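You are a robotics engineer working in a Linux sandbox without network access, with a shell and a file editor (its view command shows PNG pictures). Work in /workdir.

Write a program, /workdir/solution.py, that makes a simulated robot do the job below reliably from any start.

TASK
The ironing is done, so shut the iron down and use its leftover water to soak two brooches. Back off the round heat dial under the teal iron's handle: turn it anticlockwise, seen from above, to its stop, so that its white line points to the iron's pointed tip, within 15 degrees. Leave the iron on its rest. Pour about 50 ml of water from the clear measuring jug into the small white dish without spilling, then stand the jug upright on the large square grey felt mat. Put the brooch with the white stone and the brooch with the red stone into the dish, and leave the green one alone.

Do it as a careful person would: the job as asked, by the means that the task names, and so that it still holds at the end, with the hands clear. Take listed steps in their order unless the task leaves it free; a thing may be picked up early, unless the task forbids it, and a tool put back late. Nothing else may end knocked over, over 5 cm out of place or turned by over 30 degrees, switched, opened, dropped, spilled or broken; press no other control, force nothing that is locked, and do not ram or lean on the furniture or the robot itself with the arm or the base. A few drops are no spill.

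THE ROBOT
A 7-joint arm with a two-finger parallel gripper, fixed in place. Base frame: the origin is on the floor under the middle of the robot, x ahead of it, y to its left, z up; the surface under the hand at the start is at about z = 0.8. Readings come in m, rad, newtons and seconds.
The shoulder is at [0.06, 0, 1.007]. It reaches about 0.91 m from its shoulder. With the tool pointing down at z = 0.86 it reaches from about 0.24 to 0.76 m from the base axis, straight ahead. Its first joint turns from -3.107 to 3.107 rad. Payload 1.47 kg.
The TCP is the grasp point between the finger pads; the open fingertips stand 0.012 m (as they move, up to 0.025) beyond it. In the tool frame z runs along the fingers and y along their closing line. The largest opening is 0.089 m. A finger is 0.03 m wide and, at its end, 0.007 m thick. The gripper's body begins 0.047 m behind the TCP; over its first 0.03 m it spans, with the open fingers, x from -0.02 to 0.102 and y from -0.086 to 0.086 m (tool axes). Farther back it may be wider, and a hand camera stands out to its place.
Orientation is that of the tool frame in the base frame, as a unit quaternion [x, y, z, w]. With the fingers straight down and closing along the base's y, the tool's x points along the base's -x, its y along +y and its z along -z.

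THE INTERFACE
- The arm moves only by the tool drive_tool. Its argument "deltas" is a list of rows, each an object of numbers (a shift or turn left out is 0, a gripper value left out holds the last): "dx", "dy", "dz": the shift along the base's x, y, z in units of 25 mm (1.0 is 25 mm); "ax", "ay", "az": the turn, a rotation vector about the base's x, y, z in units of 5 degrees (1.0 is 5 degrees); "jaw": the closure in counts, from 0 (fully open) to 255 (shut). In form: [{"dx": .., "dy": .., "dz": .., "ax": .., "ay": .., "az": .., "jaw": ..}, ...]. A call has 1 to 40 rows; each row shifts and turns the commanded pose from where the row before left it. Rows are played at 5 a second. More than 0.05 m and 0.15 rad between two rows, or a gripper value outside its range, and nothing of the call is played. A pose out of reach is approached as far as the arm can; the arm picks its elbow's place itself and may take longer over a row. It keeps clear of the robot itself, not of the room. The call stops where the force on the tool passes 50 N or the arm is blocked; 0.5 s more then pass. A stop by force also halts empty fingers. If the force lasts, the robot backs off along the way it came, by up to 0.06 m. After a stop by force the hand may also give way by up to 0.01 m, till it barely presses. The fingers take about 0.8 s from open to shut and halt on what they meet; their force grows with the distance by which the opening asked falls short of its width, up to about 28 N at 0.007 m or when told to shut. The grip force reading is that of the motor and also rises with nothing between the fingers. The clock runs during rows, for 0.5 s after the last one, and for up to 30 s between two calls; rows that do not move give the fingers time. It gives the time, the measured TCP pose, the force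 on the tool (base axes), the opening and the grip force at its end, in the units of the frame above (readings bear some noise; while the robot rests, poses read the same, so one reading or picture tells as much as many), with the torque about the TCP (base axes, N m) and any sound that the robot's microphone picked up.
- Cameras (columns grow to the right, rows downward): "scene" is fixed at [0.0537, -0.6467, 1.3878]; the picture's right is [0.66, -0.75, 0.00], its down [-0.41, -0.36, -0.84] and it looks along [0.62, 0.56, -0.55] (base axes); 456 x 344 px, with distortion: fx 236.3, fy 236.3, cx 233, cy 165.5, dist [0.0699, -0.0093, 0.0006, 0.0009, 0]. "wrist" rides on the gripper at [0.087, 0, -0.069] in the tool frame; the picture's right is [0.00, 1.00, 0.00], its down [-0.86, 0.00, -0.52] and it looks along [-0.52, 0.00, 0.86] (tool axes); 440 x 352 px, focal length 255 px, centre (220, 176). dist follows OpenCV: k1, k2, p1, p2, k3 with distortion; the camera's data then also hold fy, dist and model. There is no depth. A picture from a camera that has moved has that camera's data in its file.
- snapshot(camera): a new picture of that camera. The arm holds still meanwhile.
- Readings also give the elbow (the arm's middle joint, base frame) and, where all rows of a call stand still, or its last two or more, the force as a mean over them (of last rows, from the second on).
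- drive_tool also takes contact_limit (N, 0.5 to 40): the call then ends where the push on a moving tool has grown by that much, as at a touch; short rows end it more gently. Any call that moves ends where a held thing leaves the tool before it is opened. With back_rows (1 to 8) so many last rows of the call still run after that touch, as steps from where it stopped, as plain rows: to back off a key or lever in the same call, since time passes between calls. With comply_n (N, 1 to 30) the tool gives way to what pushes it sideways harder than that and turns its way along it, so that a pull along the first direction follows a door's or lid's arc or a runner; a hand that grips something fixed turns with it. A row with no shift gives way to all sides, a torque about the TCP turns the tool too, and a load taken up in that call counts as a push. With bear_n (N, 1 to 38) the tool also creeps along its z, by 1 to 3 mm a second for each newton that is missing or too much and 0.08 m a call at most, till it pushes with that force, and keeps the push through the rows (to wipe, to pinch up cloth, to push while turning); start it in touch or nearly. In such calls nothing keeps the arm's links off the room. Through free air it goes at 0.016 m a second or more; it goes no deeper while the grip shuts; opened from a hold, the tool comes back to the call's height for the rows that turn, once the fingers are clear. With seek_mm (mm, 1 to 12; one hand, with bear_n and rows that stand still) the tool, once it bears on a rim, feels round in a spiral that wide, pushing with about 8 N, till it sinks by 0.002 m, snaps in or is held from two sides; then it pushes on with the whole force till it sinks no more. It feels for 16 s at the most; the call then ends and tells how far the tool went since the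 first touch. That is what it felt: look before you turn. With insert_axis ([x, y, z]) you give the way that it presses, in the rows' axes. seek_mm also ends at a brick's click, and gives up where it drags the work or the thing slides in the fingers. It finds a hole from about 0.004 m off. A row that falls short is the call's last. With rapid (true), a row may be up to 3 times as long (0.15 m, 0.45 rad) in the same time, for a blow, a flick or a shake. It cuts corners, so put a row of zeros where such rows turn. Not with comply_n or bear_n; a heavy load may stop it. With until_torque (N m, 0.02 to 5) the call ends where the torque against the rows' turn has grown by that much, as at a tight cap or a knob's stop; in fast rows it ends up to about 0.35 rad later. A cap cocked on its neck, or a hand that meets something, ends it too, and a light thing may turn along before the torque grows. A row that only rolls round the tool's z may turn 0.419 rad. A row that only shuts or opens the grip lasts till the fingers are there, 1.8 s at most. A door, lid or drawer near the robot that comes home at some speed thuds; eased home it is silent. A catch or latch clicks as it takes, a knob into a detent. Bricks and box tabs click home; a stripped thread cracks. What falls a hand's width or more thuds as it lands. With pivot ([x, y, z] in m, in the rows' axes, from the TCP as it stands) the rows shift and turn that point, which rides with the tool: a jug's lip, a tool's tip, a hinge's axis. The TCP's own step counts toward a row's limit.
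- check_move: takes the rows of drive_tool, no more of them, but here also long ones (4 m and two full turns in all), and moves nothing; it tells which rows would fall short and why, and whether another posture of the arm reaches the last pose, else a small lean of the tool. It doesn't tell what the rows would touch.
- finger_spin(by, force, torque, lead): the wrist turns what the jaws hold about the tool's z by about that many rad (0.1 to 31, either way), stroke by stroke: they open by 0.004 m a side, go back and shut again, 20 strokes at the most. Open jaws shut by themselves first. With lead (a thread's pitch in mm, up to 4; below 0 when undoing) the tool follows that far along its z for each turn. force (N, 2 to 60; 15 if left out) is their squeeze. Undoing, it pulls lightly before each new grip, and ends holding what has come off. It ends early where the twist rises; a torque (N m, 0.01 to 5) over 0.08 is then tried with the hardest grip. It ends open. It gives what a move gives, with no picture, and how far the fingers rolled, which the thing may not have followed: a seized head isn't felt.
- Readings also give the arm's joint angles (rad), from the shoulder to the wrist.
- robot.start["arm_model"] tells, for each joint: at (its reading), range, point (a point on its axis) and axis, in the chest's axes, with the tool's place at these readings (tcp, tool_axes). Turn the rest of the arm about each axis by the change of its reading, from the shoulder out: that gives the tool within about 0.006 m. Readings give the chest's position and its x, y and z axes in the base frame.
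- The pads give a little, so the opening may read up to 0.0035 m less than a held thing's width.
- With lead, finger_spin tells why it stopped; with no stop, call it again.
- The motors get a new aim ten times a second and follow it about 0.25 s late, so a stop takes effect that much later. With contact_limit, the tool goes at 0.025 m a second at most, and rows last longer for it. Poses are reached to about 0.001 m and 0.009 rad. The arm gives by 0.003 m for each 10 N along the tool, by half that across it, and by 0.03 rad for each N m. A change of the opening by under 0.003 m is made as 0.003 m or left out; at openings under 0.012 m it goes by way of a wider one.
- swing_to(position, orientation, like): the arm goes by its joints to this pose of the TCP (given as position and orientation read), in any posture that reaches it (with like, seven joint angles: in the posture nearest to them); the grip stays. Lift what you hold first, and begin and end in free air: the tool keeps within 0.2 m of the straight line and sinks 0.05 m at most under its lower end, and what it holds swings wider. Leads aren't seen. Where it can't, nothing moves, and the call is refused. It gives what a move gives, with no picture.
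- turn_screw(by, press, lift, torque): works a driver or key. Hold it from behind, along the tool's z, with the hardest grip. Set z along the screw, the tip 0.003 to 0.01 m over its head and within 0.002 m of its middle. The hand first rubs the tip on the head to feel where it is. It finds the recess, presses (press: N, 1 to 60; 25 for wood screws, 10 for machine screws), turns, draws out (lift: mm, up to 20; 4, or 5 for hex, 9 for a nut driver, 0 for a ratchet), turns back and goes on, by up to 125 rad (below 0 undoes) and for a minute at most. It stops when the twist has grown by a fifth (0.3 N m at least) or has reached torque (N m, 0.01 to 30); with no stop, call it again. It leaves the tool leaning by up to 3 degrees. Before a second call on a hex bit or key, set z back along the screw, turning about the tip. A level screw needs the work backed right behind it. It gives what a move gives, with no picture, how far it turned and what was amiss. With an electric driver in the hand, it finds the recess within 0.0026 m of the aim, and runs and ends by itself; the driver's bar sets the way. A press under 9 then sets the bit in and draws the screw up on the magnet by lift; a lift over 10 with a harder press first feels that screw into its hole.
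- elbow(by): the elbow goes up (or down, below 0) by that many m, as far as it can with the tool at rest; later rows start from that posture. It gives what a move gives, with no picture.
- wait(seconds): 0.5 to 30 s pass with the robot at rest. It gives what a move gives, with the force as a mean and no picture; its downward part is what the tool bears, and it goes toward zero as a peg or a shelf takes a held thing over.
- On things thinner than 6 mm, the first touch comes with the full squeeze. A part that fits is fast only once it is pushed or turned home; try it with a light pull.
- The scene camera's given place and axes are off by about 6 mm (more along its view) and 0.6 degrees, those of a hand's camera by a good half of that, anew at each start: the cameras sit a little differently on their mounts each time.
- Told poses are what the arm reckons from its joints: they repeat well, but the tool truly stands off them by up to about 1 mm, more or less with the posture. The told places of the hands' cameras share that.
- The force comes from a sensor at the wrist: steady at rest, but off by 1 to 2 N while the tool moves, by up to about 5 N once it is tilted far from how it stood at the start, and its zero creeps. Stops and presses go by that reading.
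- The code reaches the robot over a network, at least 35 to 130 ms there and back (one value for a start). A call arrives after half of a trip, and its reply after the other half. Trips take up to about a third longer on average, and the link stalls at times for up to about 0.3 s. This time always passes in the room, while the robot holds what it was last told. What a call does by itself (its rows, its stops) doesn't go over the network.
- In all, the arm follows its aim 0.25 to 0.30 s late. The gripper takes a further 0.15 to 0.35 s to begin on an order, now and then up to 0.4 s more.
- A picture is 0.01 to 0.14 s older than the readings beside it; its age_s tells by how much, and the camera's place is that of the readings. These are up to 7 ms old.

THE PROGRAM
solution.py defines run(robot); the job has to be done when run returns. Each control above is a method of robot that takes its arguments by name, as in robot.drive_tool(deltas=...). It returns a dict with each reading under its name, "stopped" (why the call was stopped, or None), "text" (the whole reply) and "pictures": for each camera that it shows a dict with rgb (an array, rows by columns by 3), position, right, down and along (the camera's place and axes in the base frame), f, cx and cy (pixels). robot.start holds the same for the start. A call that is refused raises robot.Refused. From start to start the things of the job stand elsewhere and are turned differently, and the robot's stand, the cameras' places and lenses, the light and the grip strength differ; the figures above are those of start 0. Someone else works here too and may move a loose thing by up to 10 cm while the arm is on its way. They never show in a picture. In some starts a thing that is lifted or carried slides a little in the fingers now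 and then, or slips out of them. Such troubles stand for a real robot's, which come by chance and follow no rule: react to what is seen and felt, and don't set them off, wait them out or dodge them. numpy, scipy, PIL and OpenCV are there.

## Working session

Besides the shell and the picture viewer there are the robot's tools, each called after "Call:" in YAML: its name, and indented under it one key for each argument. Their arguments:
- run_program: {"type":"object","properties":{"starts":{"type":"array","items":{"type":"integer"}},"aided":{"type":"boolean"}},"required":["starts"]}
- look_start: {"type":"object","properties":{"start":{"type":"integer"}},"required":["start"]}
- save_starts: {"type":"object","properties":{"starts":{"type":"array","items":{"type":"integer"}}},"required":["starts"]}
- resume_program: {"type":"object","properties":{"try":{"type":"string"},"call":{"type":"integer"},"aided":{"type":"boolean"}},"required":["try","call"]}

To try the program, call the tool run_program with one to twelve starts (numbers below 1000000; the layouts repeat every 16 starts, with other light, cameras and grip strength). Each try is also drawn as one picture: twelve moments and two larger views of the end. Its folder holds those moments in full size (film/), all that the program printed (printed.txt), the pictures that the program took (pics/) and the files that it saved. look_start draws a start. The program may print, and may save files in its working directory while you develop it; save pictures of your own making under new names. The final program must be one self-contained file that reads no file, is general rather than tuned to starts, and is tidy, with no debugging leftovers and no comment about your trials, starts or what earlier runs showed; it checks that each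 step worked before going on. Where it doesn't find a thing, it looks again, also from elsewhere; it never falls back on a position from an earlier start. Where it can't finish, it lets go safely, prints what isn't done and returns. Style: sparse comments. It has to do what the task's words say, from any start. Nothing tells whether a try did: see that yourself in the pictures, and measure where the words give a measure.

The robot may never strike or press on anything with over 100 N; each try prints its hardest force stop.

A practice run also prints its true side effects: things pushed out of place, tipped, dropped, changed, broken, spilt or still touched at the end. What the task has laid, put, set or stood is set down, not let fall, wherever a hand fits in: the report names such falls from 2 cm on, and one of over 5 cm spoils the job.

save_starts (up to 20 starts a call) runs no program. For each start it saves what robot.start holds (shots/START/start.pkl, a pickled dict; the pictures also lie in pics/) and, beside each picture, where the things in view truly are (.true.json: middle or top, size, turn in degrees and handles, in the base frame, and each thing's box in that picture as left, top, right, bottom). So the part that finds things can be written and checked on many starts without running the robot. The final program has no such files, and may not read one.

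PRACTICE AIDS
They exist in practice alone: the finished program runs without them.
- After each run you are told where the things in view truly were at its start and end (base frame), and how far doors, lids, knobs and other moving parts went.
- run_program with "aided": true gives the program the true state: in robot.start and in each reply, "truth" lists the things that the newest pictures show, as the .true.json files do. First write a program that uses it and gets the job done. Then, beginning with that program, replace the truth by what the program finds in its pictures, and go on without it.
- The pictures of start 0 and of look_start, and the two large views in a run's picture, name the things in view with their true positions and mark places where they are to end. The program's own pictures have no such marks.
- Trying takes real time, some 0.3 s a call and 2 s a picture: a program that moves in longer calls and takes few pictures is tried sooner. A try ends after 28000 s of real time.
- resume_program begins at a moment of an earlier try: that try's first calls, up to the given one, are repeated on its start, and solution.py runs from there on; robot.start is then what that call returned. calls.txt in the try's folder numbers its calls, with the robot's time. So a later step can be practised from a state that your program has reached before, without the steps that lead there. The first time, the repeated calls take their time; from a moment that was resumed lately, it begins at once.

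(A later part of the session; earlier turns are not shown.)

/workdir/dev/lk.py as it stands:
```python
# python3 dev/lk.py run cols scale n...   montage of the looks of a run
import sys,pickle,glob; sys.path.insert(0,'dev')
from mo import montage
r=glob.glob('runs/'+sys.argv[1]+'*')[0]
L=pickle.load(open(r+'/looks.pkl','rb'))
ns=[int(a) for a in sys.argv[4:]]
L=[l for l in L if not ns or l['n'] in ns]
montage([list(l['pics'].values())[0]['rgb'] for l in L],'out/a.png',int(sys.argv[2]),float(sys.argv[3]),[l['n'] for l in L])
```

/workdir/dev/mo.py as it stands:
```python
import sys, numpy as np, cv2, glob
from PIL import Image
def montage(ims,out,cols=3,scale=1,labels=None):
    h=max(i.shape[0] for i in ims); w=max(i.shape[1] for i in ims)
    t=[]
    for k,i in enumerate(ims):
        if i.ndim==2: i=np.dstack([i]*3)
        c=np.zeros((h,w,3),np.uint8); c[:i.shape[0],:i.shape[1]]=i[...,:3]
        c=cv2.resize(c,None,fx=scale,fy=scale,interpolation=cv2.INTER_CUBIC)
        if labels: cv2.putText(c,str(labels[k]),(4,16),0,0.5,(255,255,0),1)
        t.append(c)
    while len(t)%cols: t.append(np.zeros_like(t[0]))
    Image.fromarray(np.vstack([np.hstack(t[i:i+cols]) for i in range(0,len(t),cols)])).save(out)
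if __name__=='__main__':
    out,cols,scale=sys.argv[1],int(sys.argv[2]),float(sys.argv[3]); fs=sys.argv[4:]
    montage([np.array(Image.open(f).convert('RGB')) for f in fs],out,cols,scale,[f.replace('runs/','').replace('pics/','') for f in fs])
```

Call:
run_program:
  starts: [1,3,4,8,9,11]
  aided: true

```text
start 1: the program ran to its end; ended at 292 s after 135 calls; force stops 0; side effects: none; picture: runs/015_start1/film.png
truly, at the start (base frame, m): iron heat dial middle [0.665, 0.29, 0.885], turned to 170.0 degrees (shut 0.0, open 270.0); measuring jug middle [0.589, 0.497, 0.872], turned -30.0 degrees; trinket dish middle [0.262, 0.321, 0.812], turned 173.0 degrees; pressing mat top [0.717, -0.097, 0.811], turned -90.0 degrees; hijab brooch middle [0.687, 0.103, 0.817], turned -90.0 degrees; hijab brooch middle [0.517, 0.123, 0.817], turned -90.0 degrees
truly, at the end (base frame, m): iron heat dial middle [0.664, 0.29, 0.885], turned to 0.3 degrees (shut 0.0, open 270.0); measuring jug middle [0.548, -0.192, 0.884], turned 174.0 degrees; trinket dish middle [0.262, 0.322, 0.812], turned 174.0 degrees; pressing mat top [0.717, -0.097, 0.811], turned -90.0 degrees
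truly, parts that move: iron heat dial turns from 0 (shut) to 270 (open) degrees: 170 at the start, 0.3 to 170.7 on the way, 0.3 at the end; water spray trigger turns from 0 (shut) to 20 (open) degrees: -0 at the start, -0 to -0 on the way, -0 at the end
calls 135 time 292.5

start 3: the program ran to its end; ended at 322 s after 167 calls; force stops 0; side effects: none; picture: runs/015_start3/film.png
truly, at the start (base frame, m): iron heat dial middle [0.665, 0.19, 0.885], turned to 170.0 degrees (shut 0.0, open 270.0); measuring jug middle [0.562, 0.376, 0.872], turned -167.0 degrees; trinket dish middle [0.297, -0.014, 0.812], turned 147.0 degrees; pressing mat top [0.692, -0.21, 0.811], turned -90.0 degrees; hijab brooch middle [0.662, -0.01, 0.817], turned -90.0 degrees; hijab brooch middle [0.492, 0.01, 0.817], turned -90.0 degrees; iron middle [0.65, 0.19, 0.882], turned 0.0 degrees; iron rest middle [0.65, 0.19, 0.803], turned -90.0 degrees
truly, at the end (base frame, m): iron heat dial middle [0.661, 0.19, 0.885], turned to 0.6 degrees (shut 0.0, open 270.0); measuring jug middle [0.54, -0.314, 0.884], turned -112.0 degrees; trinket dish middle [0.297, -0.014, 0.812], turned 147.0 degrees; pressing mat top [0.692, -0.21, 0.811], turned -90.0 degrees; iron middle [0.646, 0.19, 0.882], turned 0.0 degrees; iron rest middle [0.649, 0.19, 0.803], turned -90.0 degrees
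truly, parts that move: iron heat dial turns from 0 (shut) to 270 (open) degrees: 170 at the start, 0.6 to 170.8 on the way, 0.6 at the end; water spray trigger turns from 0 (shut) to 20 (open) degrees: -0 at the start, -0 to -0 on the way, -0 at the end
calls 167 time 322.0

start 4: the program ran to its end; ended at 292 s after 150 calls; force stops 0; side effects: none; picture: runs/015_start4/film.png
truly, at the start (base frame, m): iron heat dial middle [0.665, 0.24, 0.885], turned to 170.0 degrees (shut 0.0, open 270.0); measuring jug middle [0.63, 0.432, 0.872], turned -91.0 degrees; trinket dish middle [0.44, 0.2, 0.812], turned 92.0 degrees; pressing mat top [0.692, -0.16, 0.811], turned -90.0 degrees; hijab brooch middle [0.662, 0.04, 0.817], turned -90.0 degrees; hijab brooch middle [0.492, 0.06, 0.817], turned -90.0 degrees
truly, at the end (base frame, m): iron heat dial middle [0.663, 0.24, 0.885], turned to 0.6 degrees (shut 0.0, open 270.0); measuring jug middle [0.527, -0.247, 0.884], turned -178.0 degrees; trinket dish middle [0.441, 0.2, 0.812], turned 92.0 degrees; pressing mat top [0.692, -0.16, 0.811], turned -90.0 degrees; iron middle [0.648, 0.24, 0.882], turned 0.0 degrees
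truly, parts that move: iron heat dial turns from 0 (shut) to 270 (open) degrees: 170 at the start, 0.6 to 170.2 on the way, 0.6 at the end; water spray trigger turns from 0 (shut) to 20 (open) degrees: -0 at the start, -0 to -0 on the way, -0 at the end; left table drawer slides from 0 (shut) to 300 (open) mm: 0 at the start, 0 to 0 on the way, 0 at the end; middle table drawer slides from 0 (shut) to 300 (open) mm: 0 at the start, 0 to 0 on the way, 0 at the end
calls 150 time 291.8

start 8: the program ran to its end; ended at 259 s after 133 calls; force stops 0; side effects: none; picture: runs/015_start8/film.png
truly, at the start (base frame, m): iron heat dial middle [0.665, 0.24, 0.885], turned to 170.0 degrees (shut 0.0, open 270.0); measuring jug middle [0.48, 0.451, 0.872], turned 1.0 degrees; trinket dish middle [0.318, -0.079, 0.812], turned -115.0 degrees; pressing mat top [0.717, -0.127, 0.811], turned -90.0 degrees; hijab brooch middle [0.687, 0.073, 0.817], turned -90.0 degrees; hijab brooch middle [0.517, 0.093, 0.817], turned -90.0 degrees; pressing mat middle [0.717, -0.127, 0.806], turned -90.0 degrees; hijab brooch middle [0.747, -0.187, 0.817], turned -90.0 degrees
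truly, at the end (base frame, m): iron heat dial middle [0.662, 0.24, 0.885], turned to 0.6 degrees (shut 0.0, open 270.0); measuring jug middle [0.568, -0.225, 0.884], turned 93.0 degrees; trinket dish middle [0.318, -0.078, 0.812], turned -115.0 degrees; iron middle [0.647, 0.24, 0.882], turned 0.0 degrees
truly, parts that move: iron heat dial turns from 0 (shut) to 270 (open) degrees: 170 at the start, 0.6 to 170.1 on the way, 0.6 at the end; water spray trigger turns from 0 (shut) to 20 (open) degrees: -0 at the start, -0 to -0 on the way, -0 at the end; left table drawer slides from 0 (shut) to 300 (open) mm: 0 at the start, 0 to 0 on the way, 0 at the end; middle table drawer slides from 0 (shut) to 300 (open) mm: 0 at the start, 0 to 0 on the way, 0 at the end
calls 133 time 258.8

start 9: the program ran to its end; ended at 348 s after 169 calls; force stops 0; side effects: none; picture: runs/015_start9/film.png
truly, at the start (base frame, m): iron heat dial middle [0.665, 0.29, 0.885], turned to 170.0 degrees (shut 0.0, open 270.0); measuring jug middle [0.656, 0.488, 0.872], turned 163.0 degrees; trinket dish middle [0.276, 0.296, 0.812], turned -132.0 degrees; pressing mat top [0.696, -0.11, 0.811], turned -90.0 degrees; hijab brooch middle [0.666, 0.09, 0.817], turned -90.0 degrees; hijab brooch middle [0.496, 0.11, 0.817], turned -90.0 degrees; iron middle [0.65, 0.29, 0.882], turned 0.0 degrees; iron rest middle [0.65, 0.29, 0.803], turned -90.0 degrees
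truly, at the end (base frame, m): iron heat dial middle [0.662, 0.29, 0.885], turned to 0.5 degrees (shut 0.0, open 270.0); measuring jug middle [0.53, -0.217, 0.884], turned -119.0 degrees; trinket dish middle [0.276, 0.296, 0.812], turned -132.0 degrees; pressing mat top [0.696, -0.11, 0.811], turned -90.0 degrees
truly, parts that move: iron heat dial turns from 0 (shut) to 270 (open) degrees: 170 at the start, 0.5 to 170.4 on the way, 0.5 at the end; water spray trigger turns from 0 (shut) to 20 (open) degrees: -0 at the start, -0 to -0 on the way, -0 at the end; middle table drawer slides from 0 (shut) to 300 (open) mm: 0 at the start, 0 to 0 on the way, 0 at the end
calls 169 time 347.5

start 11: the program ran to its end; ended at 169 s after 101 calls; force stops 0; side effects: none; picture: runs/015_start11/film.png
truly, at the start (base frame, m): iron heat dial middle [0.665, 0.24, 0.885], turned to 170.0 degrees (shut 0.0, open 270.0); measuring jug middle [0.55, 0.431, 0.872], turned 74.0 degrees; trinket dish middle [0.348, 0.158, 0.812], turned 23.0 degrees; pressing mat top [0.717, -0.13, 0.811], turned -90.0 degrees; hijab brooch middle [0.687, 0.07, 0.817], turned -90.0 degrees; hijab brooch middle [0.517, 0.09, 0.817], turned -90.0 degrees; iron middle [0.65, 0.24, 0.882], turned 0.0 degrees
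truly, at the end (base frame, m): iron heat dial middle [0.665, 0.24, 0.885], turned to 68.3 degrees (shut 0.0, open 270.0); measuring jug middle [0.55, 0.431, 0.872], turned 74.0 degrees; trinket dish middle [0.348, 0.158, 0.812], turned 23.0 degrees; pressing mat top [0.717, -0.13, 0.811], turned -90.0 degrees; hijab brooch middle [0.517, 0.09, 0.817], turned -90.0 degrees; iron middle [0.65, 0.24, 0.882], turned 0.0 degrees; iron rest middle [0.65, 0.24, 0.803], turned -90.0 degrees; pressing mat middle [0.717, -0.13, 0.806], turned -90.0 degrees; water spray trigger middle [0.789, 0.46, 0.98], turned to -0.0 degrees (shut 0.0, open 20.0); iron cord middle [0.924, 0.335, 0.814]; hijab brooch middle [0.747, -0.19, 0.817], turned -90.0 degrees; water spray middle [0.82, 0.46, 0.912], turned 0.0 degrees; oil dropper bottle middle [1.09, 0.19, 0.84], turned -90.0 degrees
truly, parts that move: iron heat dial turns from 0 (shut) to 270 (open) degrees: 170 at the start, 68.3 to 170.1 on the way, 68.3 at the end; water spray trigger turns from 0 (shut) to 20 (open) degrees: -0 at the start, -0 to -0 on the way, -0 at the end
Stopped: the dial is not at its stop. Not done: turn the dial off; take the jug; pour 50 ml; stand the jug on the mat; soak the white brooch; soak the red brooch; clear the hand
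calls 101 time 168.4
```

```bash
cd /workdir; ls runs | tail -6
```

```text
015_start1
015_start11
015_start3
015_start4
015_start8
015_start9
```

```bash
cd /workdir; cut -c1-190 runs/015_start11/log.txt | tail -n +24 | grep -v "travel\|find_iron" | head -64
```

```text
  6     9 > turn_dial
  6     9  > see_dial
 13    24   - find_dial <pic 13> [0.6651 0.2386 0.889 ] = ([0.665  0.2416 0.889 ], 8) [0.1s]
 13    24  < see_dial = ([0.665  0.2416 0.889 ], 8, -269.9) [0.2s]
 15    27    drive_tool 3 [0.6651 0.1602 0.9113] F [ 4.1 -0.2 -0.3] T [0.05 0.07 0.62] w=0.054 0.0  
 16    27  - find_dial <pic 16> [0.665  0.2416 0.889 ] = ([0.6651 0.2413 0.889 ], 9) [0.1s]
 16    27  > wind_dial [0.665  0.2415 0.889 ] -269.9
 17    29     drive_tool 8 [0.6643 0.1997 0.9049] F [ 3.5  0.  -0.3] T [0.05 0.06 0.52] w=0.054 0.0  
 18    32     drive_tool 18 [0.6647 0.1998 0.8996] F [4.1 0.1 0.6] T [0.07 0.05 0.62] w=0.054 0.1 stopped in row 12: the force on the tool changed by as much as was ask 
 19    33     drive_tool 2 [0.6649 0.1981 0.9027] F [ 4.  -0.3 -0.6] T [0.09 0.07 0.6 ] w=0.054 0.1  
 20    35     drive_tool 7 [0.6652 0.2267 0.9028] F [ 4.  -0.3 -0.4] T [0.06 0.07 0.59] w=0.054 0.0  
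 21    38     drive_tool 10 [0.6593 0.227  0.9021] F [ 5.1 -1.2  0. ] T [-0.06  0.09  0.79] w=0.054 0.0  
 22    40     drive_tool 2 [0.6594 0.2274 0.9025] F [ 4.83 -0.55  0.45] T [-0.08  0.12  0.75] w=0.0396 17.5  
 23    43     drive_tool 18 [0.6655 0.2264 0.9021] F [3.8 0.4 0.1] T [0.03 0.08 0.54] w=0.0396 16.5 stopped in row 14: the torque grew by the amount asked; the commanded  
 24    45     drive_tool 2 [0.6656 0.2264 0.9021] F [ 3.65  0.29 -0.28] T [0.05 0.07 0.55] w=0.0545 0.1  
 25    46     drive_tool 2 [0.6656 0.2264 0.9021] F [ 3.67  0.25 -0.37] T [0.04 0.07 0.52] w=0.0545 0.0  
 26    47     drive_tool 2 [0.6651 0.226  0.9021] F [ 4.   0.2 -0.1] T [0.02 0.07 0.6 ] w=0.0545 0.1  
 26    47  < wind_dial = True [0.0s]
 27    48    drive_tool 6 [0.6649 0.1906 0.903 ] F [ 3.8  0.3 -0.3] T [0.04 0.07 0.57] w=0.0545 0.0  
 28    50    drive_tool 5 [0.6654 0.1397 0.9413] F [ 3.9  0.1 -0.4] T [0.06 0.07 0.58] w=0.0545 0.1  
 29    50    TRUTH: dial [0.665 0.24  0.885] now=143.9
 29    50  - find_dial <pic 29> [0.665  0.2416 0.889 ] = ([0.6651 0.2411 0.889 ], 36) [0.1s]
 29    50  > see_dial
 37    64   - find_dial <pic 37> [0.6653 0.238  0.889 ] = ([0.6652 0.2418 0.889 ], 34) [0.1s]
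 37    64  < see_dial = ([0.6652 0.2418 0.889 ], 34, 89.95) [0.2s]
 39    66    drive_tool 3 [0.665  0.1605 0.9106] F [ 3.9 -0.1 -0.3] T [0.04 0.06 0.59] w=0.0545 0.0  
 40    66  - find_dial <pic 40> [0.6652 0.2418 0.889 ] = ([0.6652 0.2416 0.889 ], 36) [0.1s]
 40    66  > wind_dial [0.6652 0.2417 0.889 ] 89.95
 41    68     drive_tool 8 [0.6652 0.1993 0.9052] F [ 4.4 -0.2 -0.1] T [0.04 0.08 0.64] w=0.0545 0.1  
 42    71     drive_tool 18 [0.6655 0.1995 0.8996] F [ 3.9 -0.1  1. ] T [0.03 0.04 0.6 ] w=0.0545 0.1 stopped in row 12: the force on the tool changed by as much as was ask 
 43    72     drive_tool 2 [0.6649 0.1996 0.9024] F [ 3.8  0.  -0.2] T [0.02 0.07 0.57] w=0.0545 0.1  
 44    74     drive_tool 7 [0.6647 0.2266 0.9019] F [ 3.8 -0.1 -0.2] T [0.03 0.06 0.57] w=0.0545 0.0  
 45    77     drive_tool 10 [0.6585 0.2274 0.9015] F [ 5.2 -0.9  0. ] T [-0.11  0.11  0.73] w=0.0545 0.0  
 46    79     drive_tool 2 [0.6588 0.2274 0.9024] F [ 4.91 -0.94  0.14] T [-0.06  0.11  0.73] w=0.0396 16.7  
 47    82     drive_tool 18 [0.6644 0.2262 0.9026] F [4.6 0.2 0.5] T [0.04 0.06 0.56] w=0.0396 16.3 stopped in row 12: the torque grew by the amount asked; the commanded  
 48    84     drive_tool 2 [0.6644 0.2262 0.9026] F [ 3.88 -0.03 -0.04] T [0.02 0.08 0.6 ] w=0.0545 0.1  
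 49    84     drive_tool 2 [0.6644 0.2262 0.9026] F [ 3.82 -0.05 -0.21] T [0.05 0.07 0.59] w=0.0545 0.1  
 50    86     drive_tool 2 [0.6651 0.2265 0.9021] F [ 4.2 -0.1 -0.1] T [0.01 0.07 0.61] w=0.0545 0.1  
 50    86  < wind_dial = True [0.0s]
 51    87    drive_tool 6 [0.6655 0.1904 0.9022] F [ 4.1  0.  -0.2] T [0.03 0.07 0.61] w=0.0545 0.0  
 52    89    drive_tool 5 [0.6646 0.1405 0.9412] F [ 4.2  0.  -0.2] T [0.03 0.07 0.62] w=0.0545 0.0  
 53    89    TRUTH: dial [0.665 0.24  0.885] now=121.3
 53    89  - find_dial <pic 53> [0.6652 0.2418 0.889 ] = ([0.6649 0.2411 0.889 ], 58) [0.1s]
 53    89  > see_dial
 61   102   - find_dial <pic 61> [0.6652 0.2382 0.889 ] = ([0.665  0.2418 0.889 ], 57) [0.1s]
 61   102  < see_dial = ([0.665  0.2418 0.889 ], 57, 89.91) [0.2s]
 63   105    drive_tool 3 [0.6647 0.161  0.9108] F [ 4.1 -0.1 -0.2] T [0.04 0.07 0.61] w=0.0545 0.0  
 64   105  - find_dial <pic 64> [0.665  0.2418 0.889 ] = ([0.6648 0.2415 0.889 ], 58) [0.1s]
 64   105  > wind_dial [0.6649 0.2416 0.889 ] 89.91
 65   107     drive_tool 8 [0.6648 0.1996 0.9054] F [ 4.2 -0.1  0. ] T [-0.01  0.07  0.62] w=0.0545 0.1  
 66   110     drive_tool 18 [0.6647 0.1998 0.8997] F [4.2 0.  0.9] T [0.   0.05 0.63] w=0.0545 0.1 stopped in row 12: the force on the tool changed by as much as was ask 
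 67   111     drive_tool 2 [0.6655 0.199  0.9023] F [ 3.7 -0.2 -0.2] T [0.03 0.06 0.56] w=0.0545 0.0  
 68   113     drive_tool 7 [0.6649 0.2261 0.9022] F [ 3.8  0.2 -0.2] T [0.02 0.06 0.57] w=0.0545 0.0  
 69   116     drive_tool 10 [0.6587 0.2263 0.9017] F [ 5.2 -1.5 -2.4] T [-0.08  0.03  0.72] w=0.0545 0.1  
 70   118     drive_tool 2 [0.6588 0.2278 0.9026] F [ 3.37 -1.29 -0.19] T [-0.08  0.12  0.82] w=0.0396 17.3  
 71   121     drive_tool 18 [0.6642 0.2267 0.9028] F [4.1 0.4 0. ] T [0.01 0.05 0.63] w=0.0396 16.6 stopped in row 12: the torque grew by the amount asked; the commanded  
 72   122     drive_tool 2 [0.6641 0.2267 0.9028] F [ 4.11 -0.06 -0.04] T [0.01 0.07 0.63] w=0.0545 0.1  
 73   124     drive_tool 2 [0.6641 0.2267 0.9028] F [ 4.1  -0.09 -0.06] T [0.03 0.07 0.57] w=0.0545 0.0  
 74   124     drive_tool 2 [0.665  0.2259 0.9028] F [ 3.9 -0.3 -0.1] T [0.02 0.07 0.6 ] w=0.0545 0.2  
 74   124  < wind_dial = True [0.0s]
 75   126    drive_tool 6 [0.6648 0.1911 0.9027] F [4.1 0.  0.1] T [-0.01  0.08  0.62] w=0.0545 0.0  
 76   128    drive_tool 5 [0.6648 0.1401 0.9409] F [3.8 0.2 0.1] T [-0.03  0.06  0.58] w=0.0545 0.1  
 77   128    TRUTH: dial [0.665 0.24  0.885] now=99.3
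 77   128  - find_dial <pic 77> [0.665  0.2418 0.889 ] = ([0.665  0.2416 0.889 ], 80) [0.1s]
```

```bash
cd /workdir; for s in 1 3 4 8 9; do echo "== $s"; grep -E "TRUTH|dish_water|water_level|< tip|> tip|take_brooch =|lay_in_dish =|< wind|REFUSED|check:|face_dish =|find_dial" runs/015_start$s/log.txt | cut -c1-170 | sed 's/, R(x>[^)]*)//; s/\[[0-9.]*s\]//' | tail -n +3; done
```

```text
== 1
 11    20   - find_dial <pic 11> [0.6686 0.288  0.889 ] = ([0.6658 0.2895 0.889 ], 10) 
 14    22  - find_dial <pic 14> [0.6658 0.2895 0.889 ] = ([0.6661 0.2901 0.889 ], 10) 
 40    85  < wind_dial = True 
 43    89    TRUTH: dial [0.664 0.29  0.885] now=0.3
 43    89  - find_dial <pic 43> [0.6658 0.2895 0.889 ] = ([0.6651 0.2897 0.889 ], 180) 
 48    96   - water_level (<pic 46>, <pic 48>) [0.5785 0.5037 0.8   ] = 0.0545 
 57   111    TRUTH: jug [0.588 0.495 0.873] yaw=-28.0 tilt=0
 60   115    TRUTH: jug [0.589 0.494 0.897] yaw=-28.0 tilt=0
 68   165     TRUTH: jug [0.327 0.238 0.91 ] yaw=-179.0 tilt=2
 68   165  < face_dish = ((0, ([0.3437 0.2393 0.842 ])), <pic 68>) 
 68   165  > tip 0 ([0.3437 0.2393 0.842 ]) 55.99
 71   173     TRUTH: jug [0.154 0.321 0.92 ] yaw=-178.0 tilt=52
 75   179     TRUTH: jug [0.157 0.32  0.919] yaw=-178.0 tilt=57
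 77   187  < tip = 56.14 
 78   187    TRUTH: dish [0.262 0.321 0.812] yaw=174.0 tilt=0
 78   187  - dish_water <pic 78> [0.2632 0.3223 0.824 ] = 34.86 
 78   187  > tip 0 ([0.3437 0.2393 0.842 ]) 56.82
 81   195     TRUTH: jug [0.153 0.321 0.92 ] yaw=-178.0 tilt=53
 85   201     TRUTH: jug [0.156 0.321 0.919] yaw=-178.0 tilt=58
 87   209  < tip = 57.06 
 88   209    TRUTH: jug [0.327 0.237 0.91 ] yaw=-179.0 tilt=2
 88   209  - dish_water <pic 88> [0.2633 0.3224 0.824 ] = 58.39 
 91   218     TRUTH: jug [ 0.551 -0.192  0.903] yaw=-180.0 tilt=5
 95   224     TRUTH: jug [ 0.548 -0.192  0.884] yaw=174.0 tilt=0
 99   229 - water_level (<pic 97>) [ 0.5646 -0.1938  0.812 ] = 0.046 
 99   229 - water_level (<pic 99>) [ 0.5641 -0.1945  0.812 ] = 0.0475 
108   244  < take_brooch = True 
112   254     TRUTH: brooch [0.263 0.321 0.85 ] yaw=-51.0 tilt=6
116   262  < lay_in_dish = True 
117   262    TRUTH: brooch [0.255 0.308 0.813] yaw=-50.0 tilt=0
126   276  < take_brooch = True 
129   283     TRUTH: brooch [0.262 0.32  0.848] yaw=-47.0 tilt=0
133   291  < lay_in_dish = True 
134   291    TRUTH: dish [0.262 0.322 0.812] yaw=174.0 tilt=0; brooch [0.271 0.336 0.813] yaw=-53.0 tilt=0
== 3
 11    24   - find_dial <pic 11> [0.6654 0.1893 0.889 ] = ([0.664  0.1894 0.889 ], 10) 
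 14    27  - find_dial <pic 14> [0.664  0.1894 0.889 ] = ([0.6641 0.1891 0.889 ], 10) 
 32    74  < wind_dial = True 
 35    78    TRUTH: dial [0.662 0.19  0.885] now=57.3
 35    78  - find_dial <pic 35> [0.664  0.1894 0.889 ] = ([0.6612 0.1899 0.889 ], 122) 
 41    89   - find_dial <pic 41> [0.6633 0.1914 0.889 ] = ([0.6612 0.1905 0.889 ], 122) 
 44    91  - find_dial <pic 44> [0.6612 0.1905 0.889 ] = ([0.6615 0.1899 0.889 ], 122) 
 54   114  < wind_dial = True 
 57   118    TRUTH: dial [0.661 0.19  0.885] now=24.1
 57   118  - find_dial <pic 57> [0.6612 0.1905 0.889 ] = ([0.6604 0.1898 0.889 ], 155) 
 63   129   - find_dial <pic 63> [0.6621 0.191  0.889 ] = ([0.6602 0.1903 0.889 ], 156) 
 66   131  - find_dial <pic 66> [0.6602 0.1903 0.889 ] = ([0.6608 0.19   0.889 ], 155) 
 76   151  < wind_dial = True 
 79   155    TRUTH: dial [0.661 0.19  0.885] now=0.6
 79   155  - find_dial <pic 79> [0.6602 0.1903 0.889 ] = ([0.6599 0.1904 0.889 ], 181) 
 84   163   - water_level (<pic 82>, <pic 84>) [0.576  0.3797 0.8   ] = 0.047 
 93   176    TRUTH: jug [0.561 0.373 0.873] yaw=-169.0 tilt=0
 96   180    TRUTH: jug [0.561 0.372 0.896] yaw=-170.0 tilt=1
 99   188     TRUTH: jug [0.245 0.074 0.936] yaw=-112.0 tilt=2
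 99   188  < face_dish = ((70, ([0.2477 0.0904 0.864 ])), <pic 99>) 
 99   188  > tip 70 ([0.2477 0.0904 0.864 ]) 58.84
102   197     TRUTH: jug [ 0.263 -0.114  0.921] yaw=-114.0 tilt=55
106   204     TRUTH: jug [ 0.263 -0.111  0.919] yaw=-114.0 tilt=60
108   212  < tip = 58.9 
109   212    TRUTH: jug [0.244 0.075 0.936] yaw=-112.0 tilt=2
109   212  - dish_water <pic 109> [ 0.2971 -0.0131  0.824 ] = 32.04 
109   212  > tip 70 ([0.2477 0.0904 0.864 ]) 59.77
112   220     TRUTH: jug [ 0.263 -0.114  0.921] yaw=-114.0 tilt=56
116   226     TRUTH: jug [ 0.264 -0.111  0.918] yaw=-115.0 tilt=61
118   234  < tip = 59.76 
119   234    TRUTH: jug [0.244 0.075 0.935] yaw=-112.0 tilt=1
119   234  - dish_water <pic 119> [ 0.297 -0.013  0.824] = 53.83 
123   245     TRUTH: jug [ 0.539 -0.313  0.911] yaw=-112.0 tilt=1
128   255     TRUTH: jug [ 0.54  -0.314  0.884] yaw=-112.0 tilt=0
132   260 - water_level (<pic 130>) [ 0.5451 -0.2984  0.812 ] = 0.039 
132   260 - water_level (<pic 132>) [ 0.5447 -0.2986  0.812 ] = 0.0415 
141   277  < take_brooch = True 
144   284     TRUTH: brooch [ 0.297 -0.013  0.849] yaw=-93.0 tilt=0
148   293  < lay_in_dish = True 
149   293    TRUTH: brooch [ 0.282 -0.011  0.813] yaw=-93.0 tilt=0
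158   307  < take_brooch = True 
161   311     TRUTH: brooch [ 0.298 -0.014  0.849] yaw=-95.0 tilt=0
165   320  < lay_in_dish = True 
166   320    TRUTH: brooch [ 0.313 -0.014  0.813] yaw=-95.0 tilt=0
== 4
 11    23   - find_dial <pic 11> [0.6726 0.2393 0.889 ] = ([0.6655 0.2397 0.889 ], 8) 
 14    25  - find_dial <pic 14> [0.6655 0.2397 0.889 ] = ([0.6654 0.2394 0.889 ], 9) 
 40    96  < wind_dial = True 
 43    99    TRUTH: dial [0.663 0.24  0.885] now=0.6
 43    99  - find_dial <pic 43> [0.6655 0.2397 0.889 ] = ([0.6629 0.24   0.889 ], 182) 
 48   106   - water_level (<pic 46>, <pic 48>) [0.6315 0.4466 0.8   ] = 0.054 
 57   122    TRUTH: jug [0.629 0.432 0.873] yaw=-90.0 tilt=0
 60   126    TRUTH: jug [0.627 0.432 0.896] yaw=-89.0 tilt=2
 64   142     TRUTH: jug [0.484 0.101 0.913] yaw=-178.0 tilt=2
 64   142  < face_dish = ((0, ([0.5011 0.0978 0.842 ])), <pic 64>) 
 64   142  > tip 0 ([0.5011 0.0978 0.842 ]) 56.18
 67   150     TRUTH: jug [0.333 0.203 0.922] yaw=-177.0 tilt=52
 71   157     TRUTH: jug [0.334 0.203 0.92 ] yaw=-176.0 tilt=57
 73   165  < tip = 56.56 
 74   165    TRUTH: jug [0.484 0.101 0.912] yaw=-178.0 tilt=1
 74   165  - dish_water <pic 74> [0.4411 0.2006 0.824 ] = 31.65 
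 74   165  > tip 0 ([0.5011 0.0978 0.842 ]) 57.38
 77   173     TRUTH: jug [0.333 0.203 0.922] yaw=-177.0 tilt=53
 81   180     TRUTH: jug [0.335 0.203 0.92 ] yaw=-177.0 tilt=58
 83   187  < tip = 57.32 
 84   187  - dish_water <pic 84> [0.4413 0.2006 0.824 ] = 51.86 
 87   194     TRUTH: jug [ 0.528 -0.249  0.911] yaw=-178.0 tilt=2
 92   204     TRUTH: jug [ 0.527 -0.247  0.884] yaw=-178.0 tilt=0
 96   209 - water_level (<pic 94>) [ 0.5432 -0.246   0.812 ] = 0.045 
 96   209 - water_level (<pic 96>) [ 0.5203 -0.2823  0.812 ] = 0.034 
106   225  < take_brooch = False 
109   227     TRUTH: brooch [0.569 0.073 0.817] yaw=-85.0 tilt=0
115   235  < take_brooch = False 
124   249  < take_brooch = True 
127   254     TRUTH: brooch [0.44  0.201 0.849] yaw=-66.0 tilt=0
131   263  < lay_in_dish = True 
132   263    TRUTH: brooch [0.427 0.192 0.813] yaw=-66.0 tilt=0
141   278  < take_brooch = True 
144   281     TRUTH: brooch [0.44  0.2   0.849] yaw=-71.0 tilt=1
148   290  < lay_in_dish = True 
149   290    TRUTH: dish [0.441 0.2   0.812] yaw=92.0 tilt=0; brooch [0.428 0.193 0.813] yaw=-67.0 tilt=0; brooch [0.455 0.207 0.813] yaw=-73.0 tilt=0
== 8
 13    25   - find_dial <pic 13> [0.6656 0.2412 0.889 ] = ([0.6637 0.2398 0.889 ], 10) 
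 16    27  - find_dial <pic 16> [0.6637 0.2398 0.889 ] = ([0.664  0.2402 0.889 ], 12) 
 42    91  < wind_dial = True 
 45    94    TRUTH: dial [0.662 0.24  0.885] now=0.6
 45    94  - find_dial <pic 45> [0.6637 0.2398 0.889 ] = ([0.6608 0.2402 0.889 ], 179) 
 50   101   - water_level (<pic 48>, <pic 50>) [0.4646 0.4516 0.8   ] = 0.0475 
 59   114    TRUTH: jug [0.481 0.451 0.872] yaw=1.0 tilt=0
 62   119    TRUTH: jug [0.483 0.45  0.897] yaw=1.0 tilt=1
 66   131     TRUTH: jug [ 0.257 -0.178  0.911] yaw=90.0 tilt=2
 66   131  < face_dish = ((270, ([ 0.2551 -0.1962  0.842 ])), <pic 66>) 
 66   131  > tip 270 ([ 0.2551 -0.1962  0.842 ]) 58.65
 69   140     TRUTH: jug [0.321 0.032 0.92 ] yaw=90.0 tilt=55
 73   146     TRUTH: jug [0.32  0.03  0.919] yaw=91.0 tilt=60
 75   154  < tip = 58.89 
 76   154  - dish_water <pic 76> [ 0.3185 -0.078   0.824 ] = 38.19 
 76   154  > tip 270 ([ 0.2551 -0.1962  0.842 ]) 59.46
 79   162     TRUTH: jug [0.32  0.032 0.92 ] yaw=91.0 tilt=55
 83   169     TRUTH: jug [0.32  0.029 0.918] yaw=91.0 tilt=61
 85   177  < tip = 59.65 
 86   177    TRUTH: jug [ 0.257 -0.179  0.911] yaw=90.0 tilt=2
 86   177  - dish_water <pic 86> [ 0.3186 -0.078   0.824 ] = 59.95 
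 89   183     TRUTH: jug [ 0.567 -0.226  0.907] yaw=93.0 tilt=2
 94   192     TRUTH: jug [ 0.568 -0.225  0.884] yaw=93.0 tilt=0
 98   197 - water_level (<pic 96>) [ 0.5685 -0.2376  0.812 ] = 0.0395 
 98   197 - water_level (<pic 98>) [ 0.5682 -0.2375  0.812 ] = 0.0415 
107   213  < take_brooch = True 
110   221     TRUTH: brooch [ 0.32  -0.078  0.848] yaw=-114.0 tilt=0
114   229  < lay_in_dish = True 
115   229    TRUTH: dish [ 0.317 -0.079  0.812] yaw=-115.0 tilt=0
124   244  < take_brooch = True 
127   249     TRUTH: brooch [ 0.318 -0.079  0.849] yaw=-119.0 tilt=1
131   257  < lay_in_dish = True 
132   257    TRUTH: dish [ 0.318 -0.078  0.812] yaw=-115.0 tilt=0; brooch [ 0.334 -0.084  0.813] yaw=-118.0 tilt=0
== 9
 11    23   - find_dial <pic 11> [0.6664 0.2879 0.889 ] = ([0.6646 0.2901 0.889 ], 9) 
 14    25  - find_dial <pic 14> [0.6646 0.2901 0.889 ] = ([0.6645 0.2896 0.889 ], 10) 
 40    93  < wind_dial = True 
 43    96    TRUTH: dial [0.662 0.29  0.885] now=0.5
 43    96  - find_dial <pic 43> [0.6646 0.2901 0.889 ] = ([0.6612 0.2902 0.889 ], 180) 
 49   107   - water_level (<pic 47>, <pic 49>) [0.6707 0.4835 0.8   ] = 0.0495 
 58   123    TRUTH: jug [0.652 0.487 0.872] yaw=164.0 tilt=0
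 61   128    TRUTH: jug [0.649 0.489 0.877] yaw=163.0 tilt=4
 65   135     TRUTH: jug [0.644 0.489 0.872] yaw=163.0 tilt=0
 67   139   - water_level (<pic 65>, <pic 67>) [0.6577 0.4844 0.8   ] = 0.0495 
 76   154    TRUTH: jug [0.639 0.487 0.873] yaw=163.0 tilt=0
 79   158    TRUTH: jug [0.638 0.487 0.897] yaw=163.0 tilt=0
 82   165     TRUTH: jug [0.284 0.395 0.914] yaw=-127.0 tilt=0
 82   165  < face_dish = ((50, ([0.2951 0.4106 0.842 ])), <pic 82>) 
 82   165  > tip 50 ([0.2951 0.4106 0.842 ]) 57.88
 85   174     TRUTH: jug [0.208 0.212 0.924] yaw=-125.0 tilt=52
 89   180     TRUTH: jug [0.21  0.214 0.922] yaw=-124.0 tilt=58
 91   188  < tip = 57.88 
 92   188    TRUTH: jug [0.284 0.396 0.914] yaw=-127.0 tilt=0
 92   188  - dish_water <pic 92> [0.2774 0.2954 0.824 ] = 0 
 92   188  > tip 50 ([0.2951 0.4106 0.842 ]) 59.18
 95   197     TRUTH: jug [0.209 0.214 0.924] yaw=-125.0 tilt=54
 99   203     TRUTH: jug [0.211 0.216 0.922] yaw=-124.0 tilt=59
101   211  < tip = 59.06 
102   211    TRUTH: jug [0.285 0.396 0.908] yaw=-124.0 tilt=1
102   211  - dish_water <pic 102> [0.2773 0.295  0.824 ] = 28.19 
102   211  > tip 50 ([0.2951 0.4106 0.842 ]) 60.09
105   220     TRUTH: jug [0.207 0.209 0.919] yaw=-119.0 tilt=54
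109   226     TRUTH: jug [0.209 0.211 0.917] yaw=-118.0 tilt=59
111   234  < tip = 60.14 
112   234    TRUTH: jug [0.285 0.397 0.908] yaw=-124.0 tilt=1
112   234  - dish_water <pic 112> [0.277 0.295 0.824] = 34.86 
112   234  > tip 50 ([0.2951 0.4106 0.842 ]) 60.85
115   243     TRUTH: jug [0.205 0.209 0.918] yaw=-119.0 tilt=56
119   250     TRUTH: jug [0.207 0.211 0.917] yaw=-117.0 tilt=61
121   258  < tip = 61.12 
122   258    TRUTH: jug [0.28  0.397 0.902] yaw=-124.0 tilt=3
122   258  - dish_water <pic 122> [0.2773 0.2954 0.824 ] = 76.67 
126   270     TRUTH: jug [ 0.532 -0.214  0.9  ] yaw=-124.0 tilt=3
130   277     TRUTH: jug [ 0.53  -0.217  0.884] yaw=-119.0 tilt=0
134   284 - water_level (<pic 134>) [ 0.5392 -0.2051  0.812 ] = 0.036 
143   300  < take_brooch = True 
146   308     TRUTH: brooch [0.277 0.295 0.849] yaw=-57.0 tilt=2
150   317  < lay_in_dish = True 
151   317    TRUTH: brooch [0.269 0.283 0.813] yaw=-54.0 tilt=0
160   331  < take_brooch = True 
163   337     TRUTH: brooch [0.276 0.296 0.852] yaw=-53.0 tilt=11
167   346  < lay_in_dish = True 
168   346    TRUTH: brooch [0.269 0.282 0.813] yaw=-54.0 tilt=0; brooch [0.286 0.31  0.813] yaw=-59.0 tilt=0
```

```bash
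cd /workdir; cut -c1-150 runs/015_start9/log.txt | awk '$1>=54 && $1<=131' | grep -v "travel\|find_\|way_to\|jug_tilt\|[<>] " | sed 's/drive_tool/dt/' ; python3 dev/lk.py 015_start9 4 1 56 58 61 76 79 82 85 92 95 102 105 112 115 122 126 130
```

```text
 54   120    dt 12 [0.613  0.4685 0.9326] F [-0.3 -0.4  0.4] T [ 0.02 -0.06  0.  ] w=0.0299 0.1  
 55   121    wait 0 [0.613  0.4685 0.9327] F [-0.25 -0.31  0.36] T [ 0.03 -0.05  0.  ] w=0.0299 0.1  
 57   123    dt 2 [0.6132 0.4685 0.9329] F [ 0.05 -0.26  0.55] T [ 0.02 -0.09  0.  ] w=0.0071 27.2  
 58   123    TRUTH: jug [0.652 0.487 0.872] yaw=164.0 tilt=0
 59   127    dt 10 [0.6136 0.4685 0.9569] F [ 0.3 -0.7 -0.7] T [-0.04  0.16  0.  ] w=0.0065 28.2  
 60   128    wait 0 [0.613  0.4687 0.9577] F [-0.35 -0.27 -0.64] T [-0.06  0.17 -0.01] w=0.0065 27.8  
 61   128    TRUTH: jug [0.649 0.489 0.877] yaw=163.0 tilt=4
 62   131    dt 2 [0.6133 0.4689 0.958 ] F [-0.25 -0.24 -0.82] T [-0.04 -0.06  0.  ] w=0.0304 0.1  
 63   133    dt 6 [0.6157 0.4372 1.0169] F [ 0.  -0.3  0.3] T [ 0.01 -0.02  0.01] w=0.0304 0.0  
 65   135     TRUTH: jug [0.644 0.489 0.872] yaw=163.0 tilt=0
 67   139   - water_level (<pic 65>, <pic 67>) [0.6577 0.4844 0.8   ] = 0.0495 [0.0s]
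 68   140    dt 2 [0.6663 0.3784 1.0799] F [-0.11 -0.24  0.37] T [-0.03 -0.06 -0.03] w=0.0299 0.1  
 71   147    dt 2 [0.6067 0.4415 0.9888] F [-0.4 -0.3  0.3] T [ 0.02 -0.06 -0.01] w=0.0299 0.2  
 72   150    dt 12 [0.6017 0.4616 0.9312] F [-0.7 -0.2  0.3] T [-0.02 -0.11 -0.04] w=0.0299 0.0  
 73   152    wait 0 [0.6017 0.4615 0.932 ] F [-0.27 -0.12  0.46] T [-0.02 -0.05  0.  ] w=0.0299 0.0  
 75   154    dt 2 [0.602  0.4614 0.9321] F [0.37 0.09 0.54] T [-0.04  0.01 -0.04] w=0.0068 27.5  
 76   154    TRUTH: jug [0.639 0.487 0.873] yaw=163.0 tilt=0
 77   156    dt 10 [0.6012 0.4611 0.9562] F [-0.2 -0.3 -4.7] T [-0.08  0.2   0.  ] w=0.0068 28.1  
 78   158    wait 0 [0.6013 0.4612 0.9561] F [-0.13 -0.19 -4.59] T [-0.1   0.21  0.01] w=0.0068 28.1  
 79   158    TRUTH: jug [0.638 0.487 0.897] yaw=163.0 tilt=0
 81   165     dt 32 [0.2949 0.352  0.9736] F [-0.34 -0.04 -4.3 ] T [-0.28 -0.08  0.  ] w=0.0068 27.5  
 82   165     TRUTH: jug [0.284 0.395 0.914] yaw=-127.0 tilt=0
 84   174     dt 37 [0.256  0.2126 0.9805] F [-0.4  0.1 -4.6] T [ 0.03 -0.28 -0.02] w=0.0068 27.8  
 85   174     TRUTH: jug [0.208 0.212 0.924] yaw=-125.0 tilt=52
 86   176     dt 8 [0.2613 0.2179 0.9758] F [-0.3  0.1 -4.6] T [ 0.04 -0.28 -0.05] w=0.0068 28.1  
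 87   177     dt 2 [0.2617 0.2188 0.9759] F [-0.2  0.4 -4.6] T [ 0.06 -0.28 -0.03] w=0.0068 27.5  
 88   180     wait 0 [0.2615 0.2188 0.9756] F [-0.37  0.13 -4.38] T [ 0.07 -0.33 -0.02] w=0.0068 28.1  
 89   180     TRUTH: jug [0.21  0.214 0.922] yaw=-124.0 tilt=58
 91   188     dt 35 [0.2951 0.3531 0.9738] F [-0.4  0.  -4.5] T [-0.27 -0.09  0.  ] w=0.0068 27.8  
 92   188    TRUTH: jug [0.284 0.396 0.914] yaw=-127.0 tilt=0
 94   197     dt 37 [0.258  0.2154 0.9795] F [-0.2  0.2 -4.7] T [ 0.03 -0.27 -0.04] w=0.0068 27.6  
 95   197     TRUTH: jug [0.209 0.214 0.924] yaw=-125.0 tilt=54
 96   199     dt 8 [0.2624 0.2199 0.9752] F [-0.4  0.2 -4.8] T [ 0.03 -0.26 -0.04] w=0.0068 26.8  
 97   200     dt 3 [0.2629 0.2206 0.9742] F [-0.5  0.2 -4.5] T [ 0.05 -0.3  -0.01] w=0.0068 28.1  
 98   203     wait 0 [0.2634 0.2215 0.9743] F [-0.57  0.19 -4.5 ] T [ 0.04 -0.29 -0.01] w=0.0068 27.8  
 99   203     TRUTH: jug [0.211 0.216 0.922] yaw=-124.0 tilt=59
101   211     dt 35 [0.295  0.3532 0.9735] F [-0.2 -0.2 -4.5] T [-0.25 -0.04 -0.01] w=0.0065 27.7  
102   211    TRUTH: jug [0.285 0.396 0.908] yaw=-124.0 tilt=1
104   220     dt 37 [0.2584 0.216  0.9785] F [-0.3  0.  -4.4] T [ 0.06 -0.28 -0.06] w=0.0065 28.4  
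105   220     TRUTH: jug [0.207 0.209 0.919] yaw=-119.0 tilt=54
106   222     dt 8 [0.2633 0.2212 0.9736] F [-0.4  0.2 -4.5] T [ 0.06 -0.29 -0.02] w=0.0065 27.8  
107   223     dt 3 [0.2642 0.2223 0.9733] F [-0.2  0.1 -4.5] T [ 0.06 -0.26 -0.05] w=0.0065 27.4  
108   226     wait 0 [0.2642 0.2223 0.9733] F [-0.32  0.12 -4.55] T [ 0.05 -0.26 -0.05] w=0.0065 28.5  
109   226     TRUTH: jug [0.209 0.211 0.917] yaw=-118.0 tilt=59
111   234     dt 35 [0.2951 0.3536 0.9739] F [-0.2 -0.3 -4.3] T [-0.22 -0.06 -0.02] w=0.0065 27.9  
112   234    TRUTH: jug [0.285 0.397 0.908] yaw=-124.0 tilt=1
114   243     dt 37 [0.2597 0.2168 0.9777] F [-0.3  0.  -4.5] T [ 0.05 -0.27 -0.05] w=0.006 28.2  
115   243     TRUTH: jug [0.205 0.209 0.918] yaw=-119.0 tilt=56
116   245     dt 9 [0.2634 0.2228 0.9727] F [-0.2  0.1 -4.2] T [ 0.08 -0.3  -0.06] w=0.006 28.1  
117   247     dt 3 [0.2649 0.2231 0.9721] F [-0.7  0.  -3.6] T [ 0.11 -0.34 -0.03] w=0.006 27.9  
118   250     wait 0 [0.2651 0.2239 0.9714] F [-0.44 -0.08 -4.22] T [ 0.08 -0.27 -0.06] w=0.006 27.8  
119   250     TRUTH: jug [0.207 0.211 0.917] yaw=-117.0 tilt=61
121   258     dt 35 [0.2958 0.3532 0.9741] F [-0.4 -0.4 -4.2] T [-0.2  -0.08 -0.02] w=0.0056 27.4  
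122   258    TRUTH: jug [0.28  0.397 0.902] yaw=-124.0 tilt=3
124   264    dt 27 [0.4208 0.0476 0.973 ] F [-0.2 -0.4 -4.3] T [-0.18 -0.08 -0.03] w=0.0056 27.7  
125   270    dt 27 [ 0.547  -0.258   0.9721] F [-0.16 -0.48 -4.01] T [-0.19 -0.08 -0.02] w=0.0056 26.9  
126   270     TRUTH: jug [ 0.532 -0.214  0.9  ] yaw=-124.0 tilt=3
127   272     dt 6 [ 0.5468 -0.2585  0.9594] F [-0.2 -0.3 -2.7] T [-0.1  -0.07 -0.01] w=0.0056 27.5 stopped in row 6: the force on the tool ch
128   274     dt 2 [ 0.5468 -0.2585  0.9594] F [-0.47 -0.18 -0.48] T [ 0.01 -0.05 -0.02] w=0.0299 0.1  
129   277     dt 10 [ 0.5719 -0.2614  1.0332] F [-0.4 -0.4 -0.4] T [ 0.03 -0.03 -0.03] w=0.0299 0.0  
130   277     TRUTH: jug [ 0.53  -0.217  0.884] yaw=-119.0 tilt=0
```

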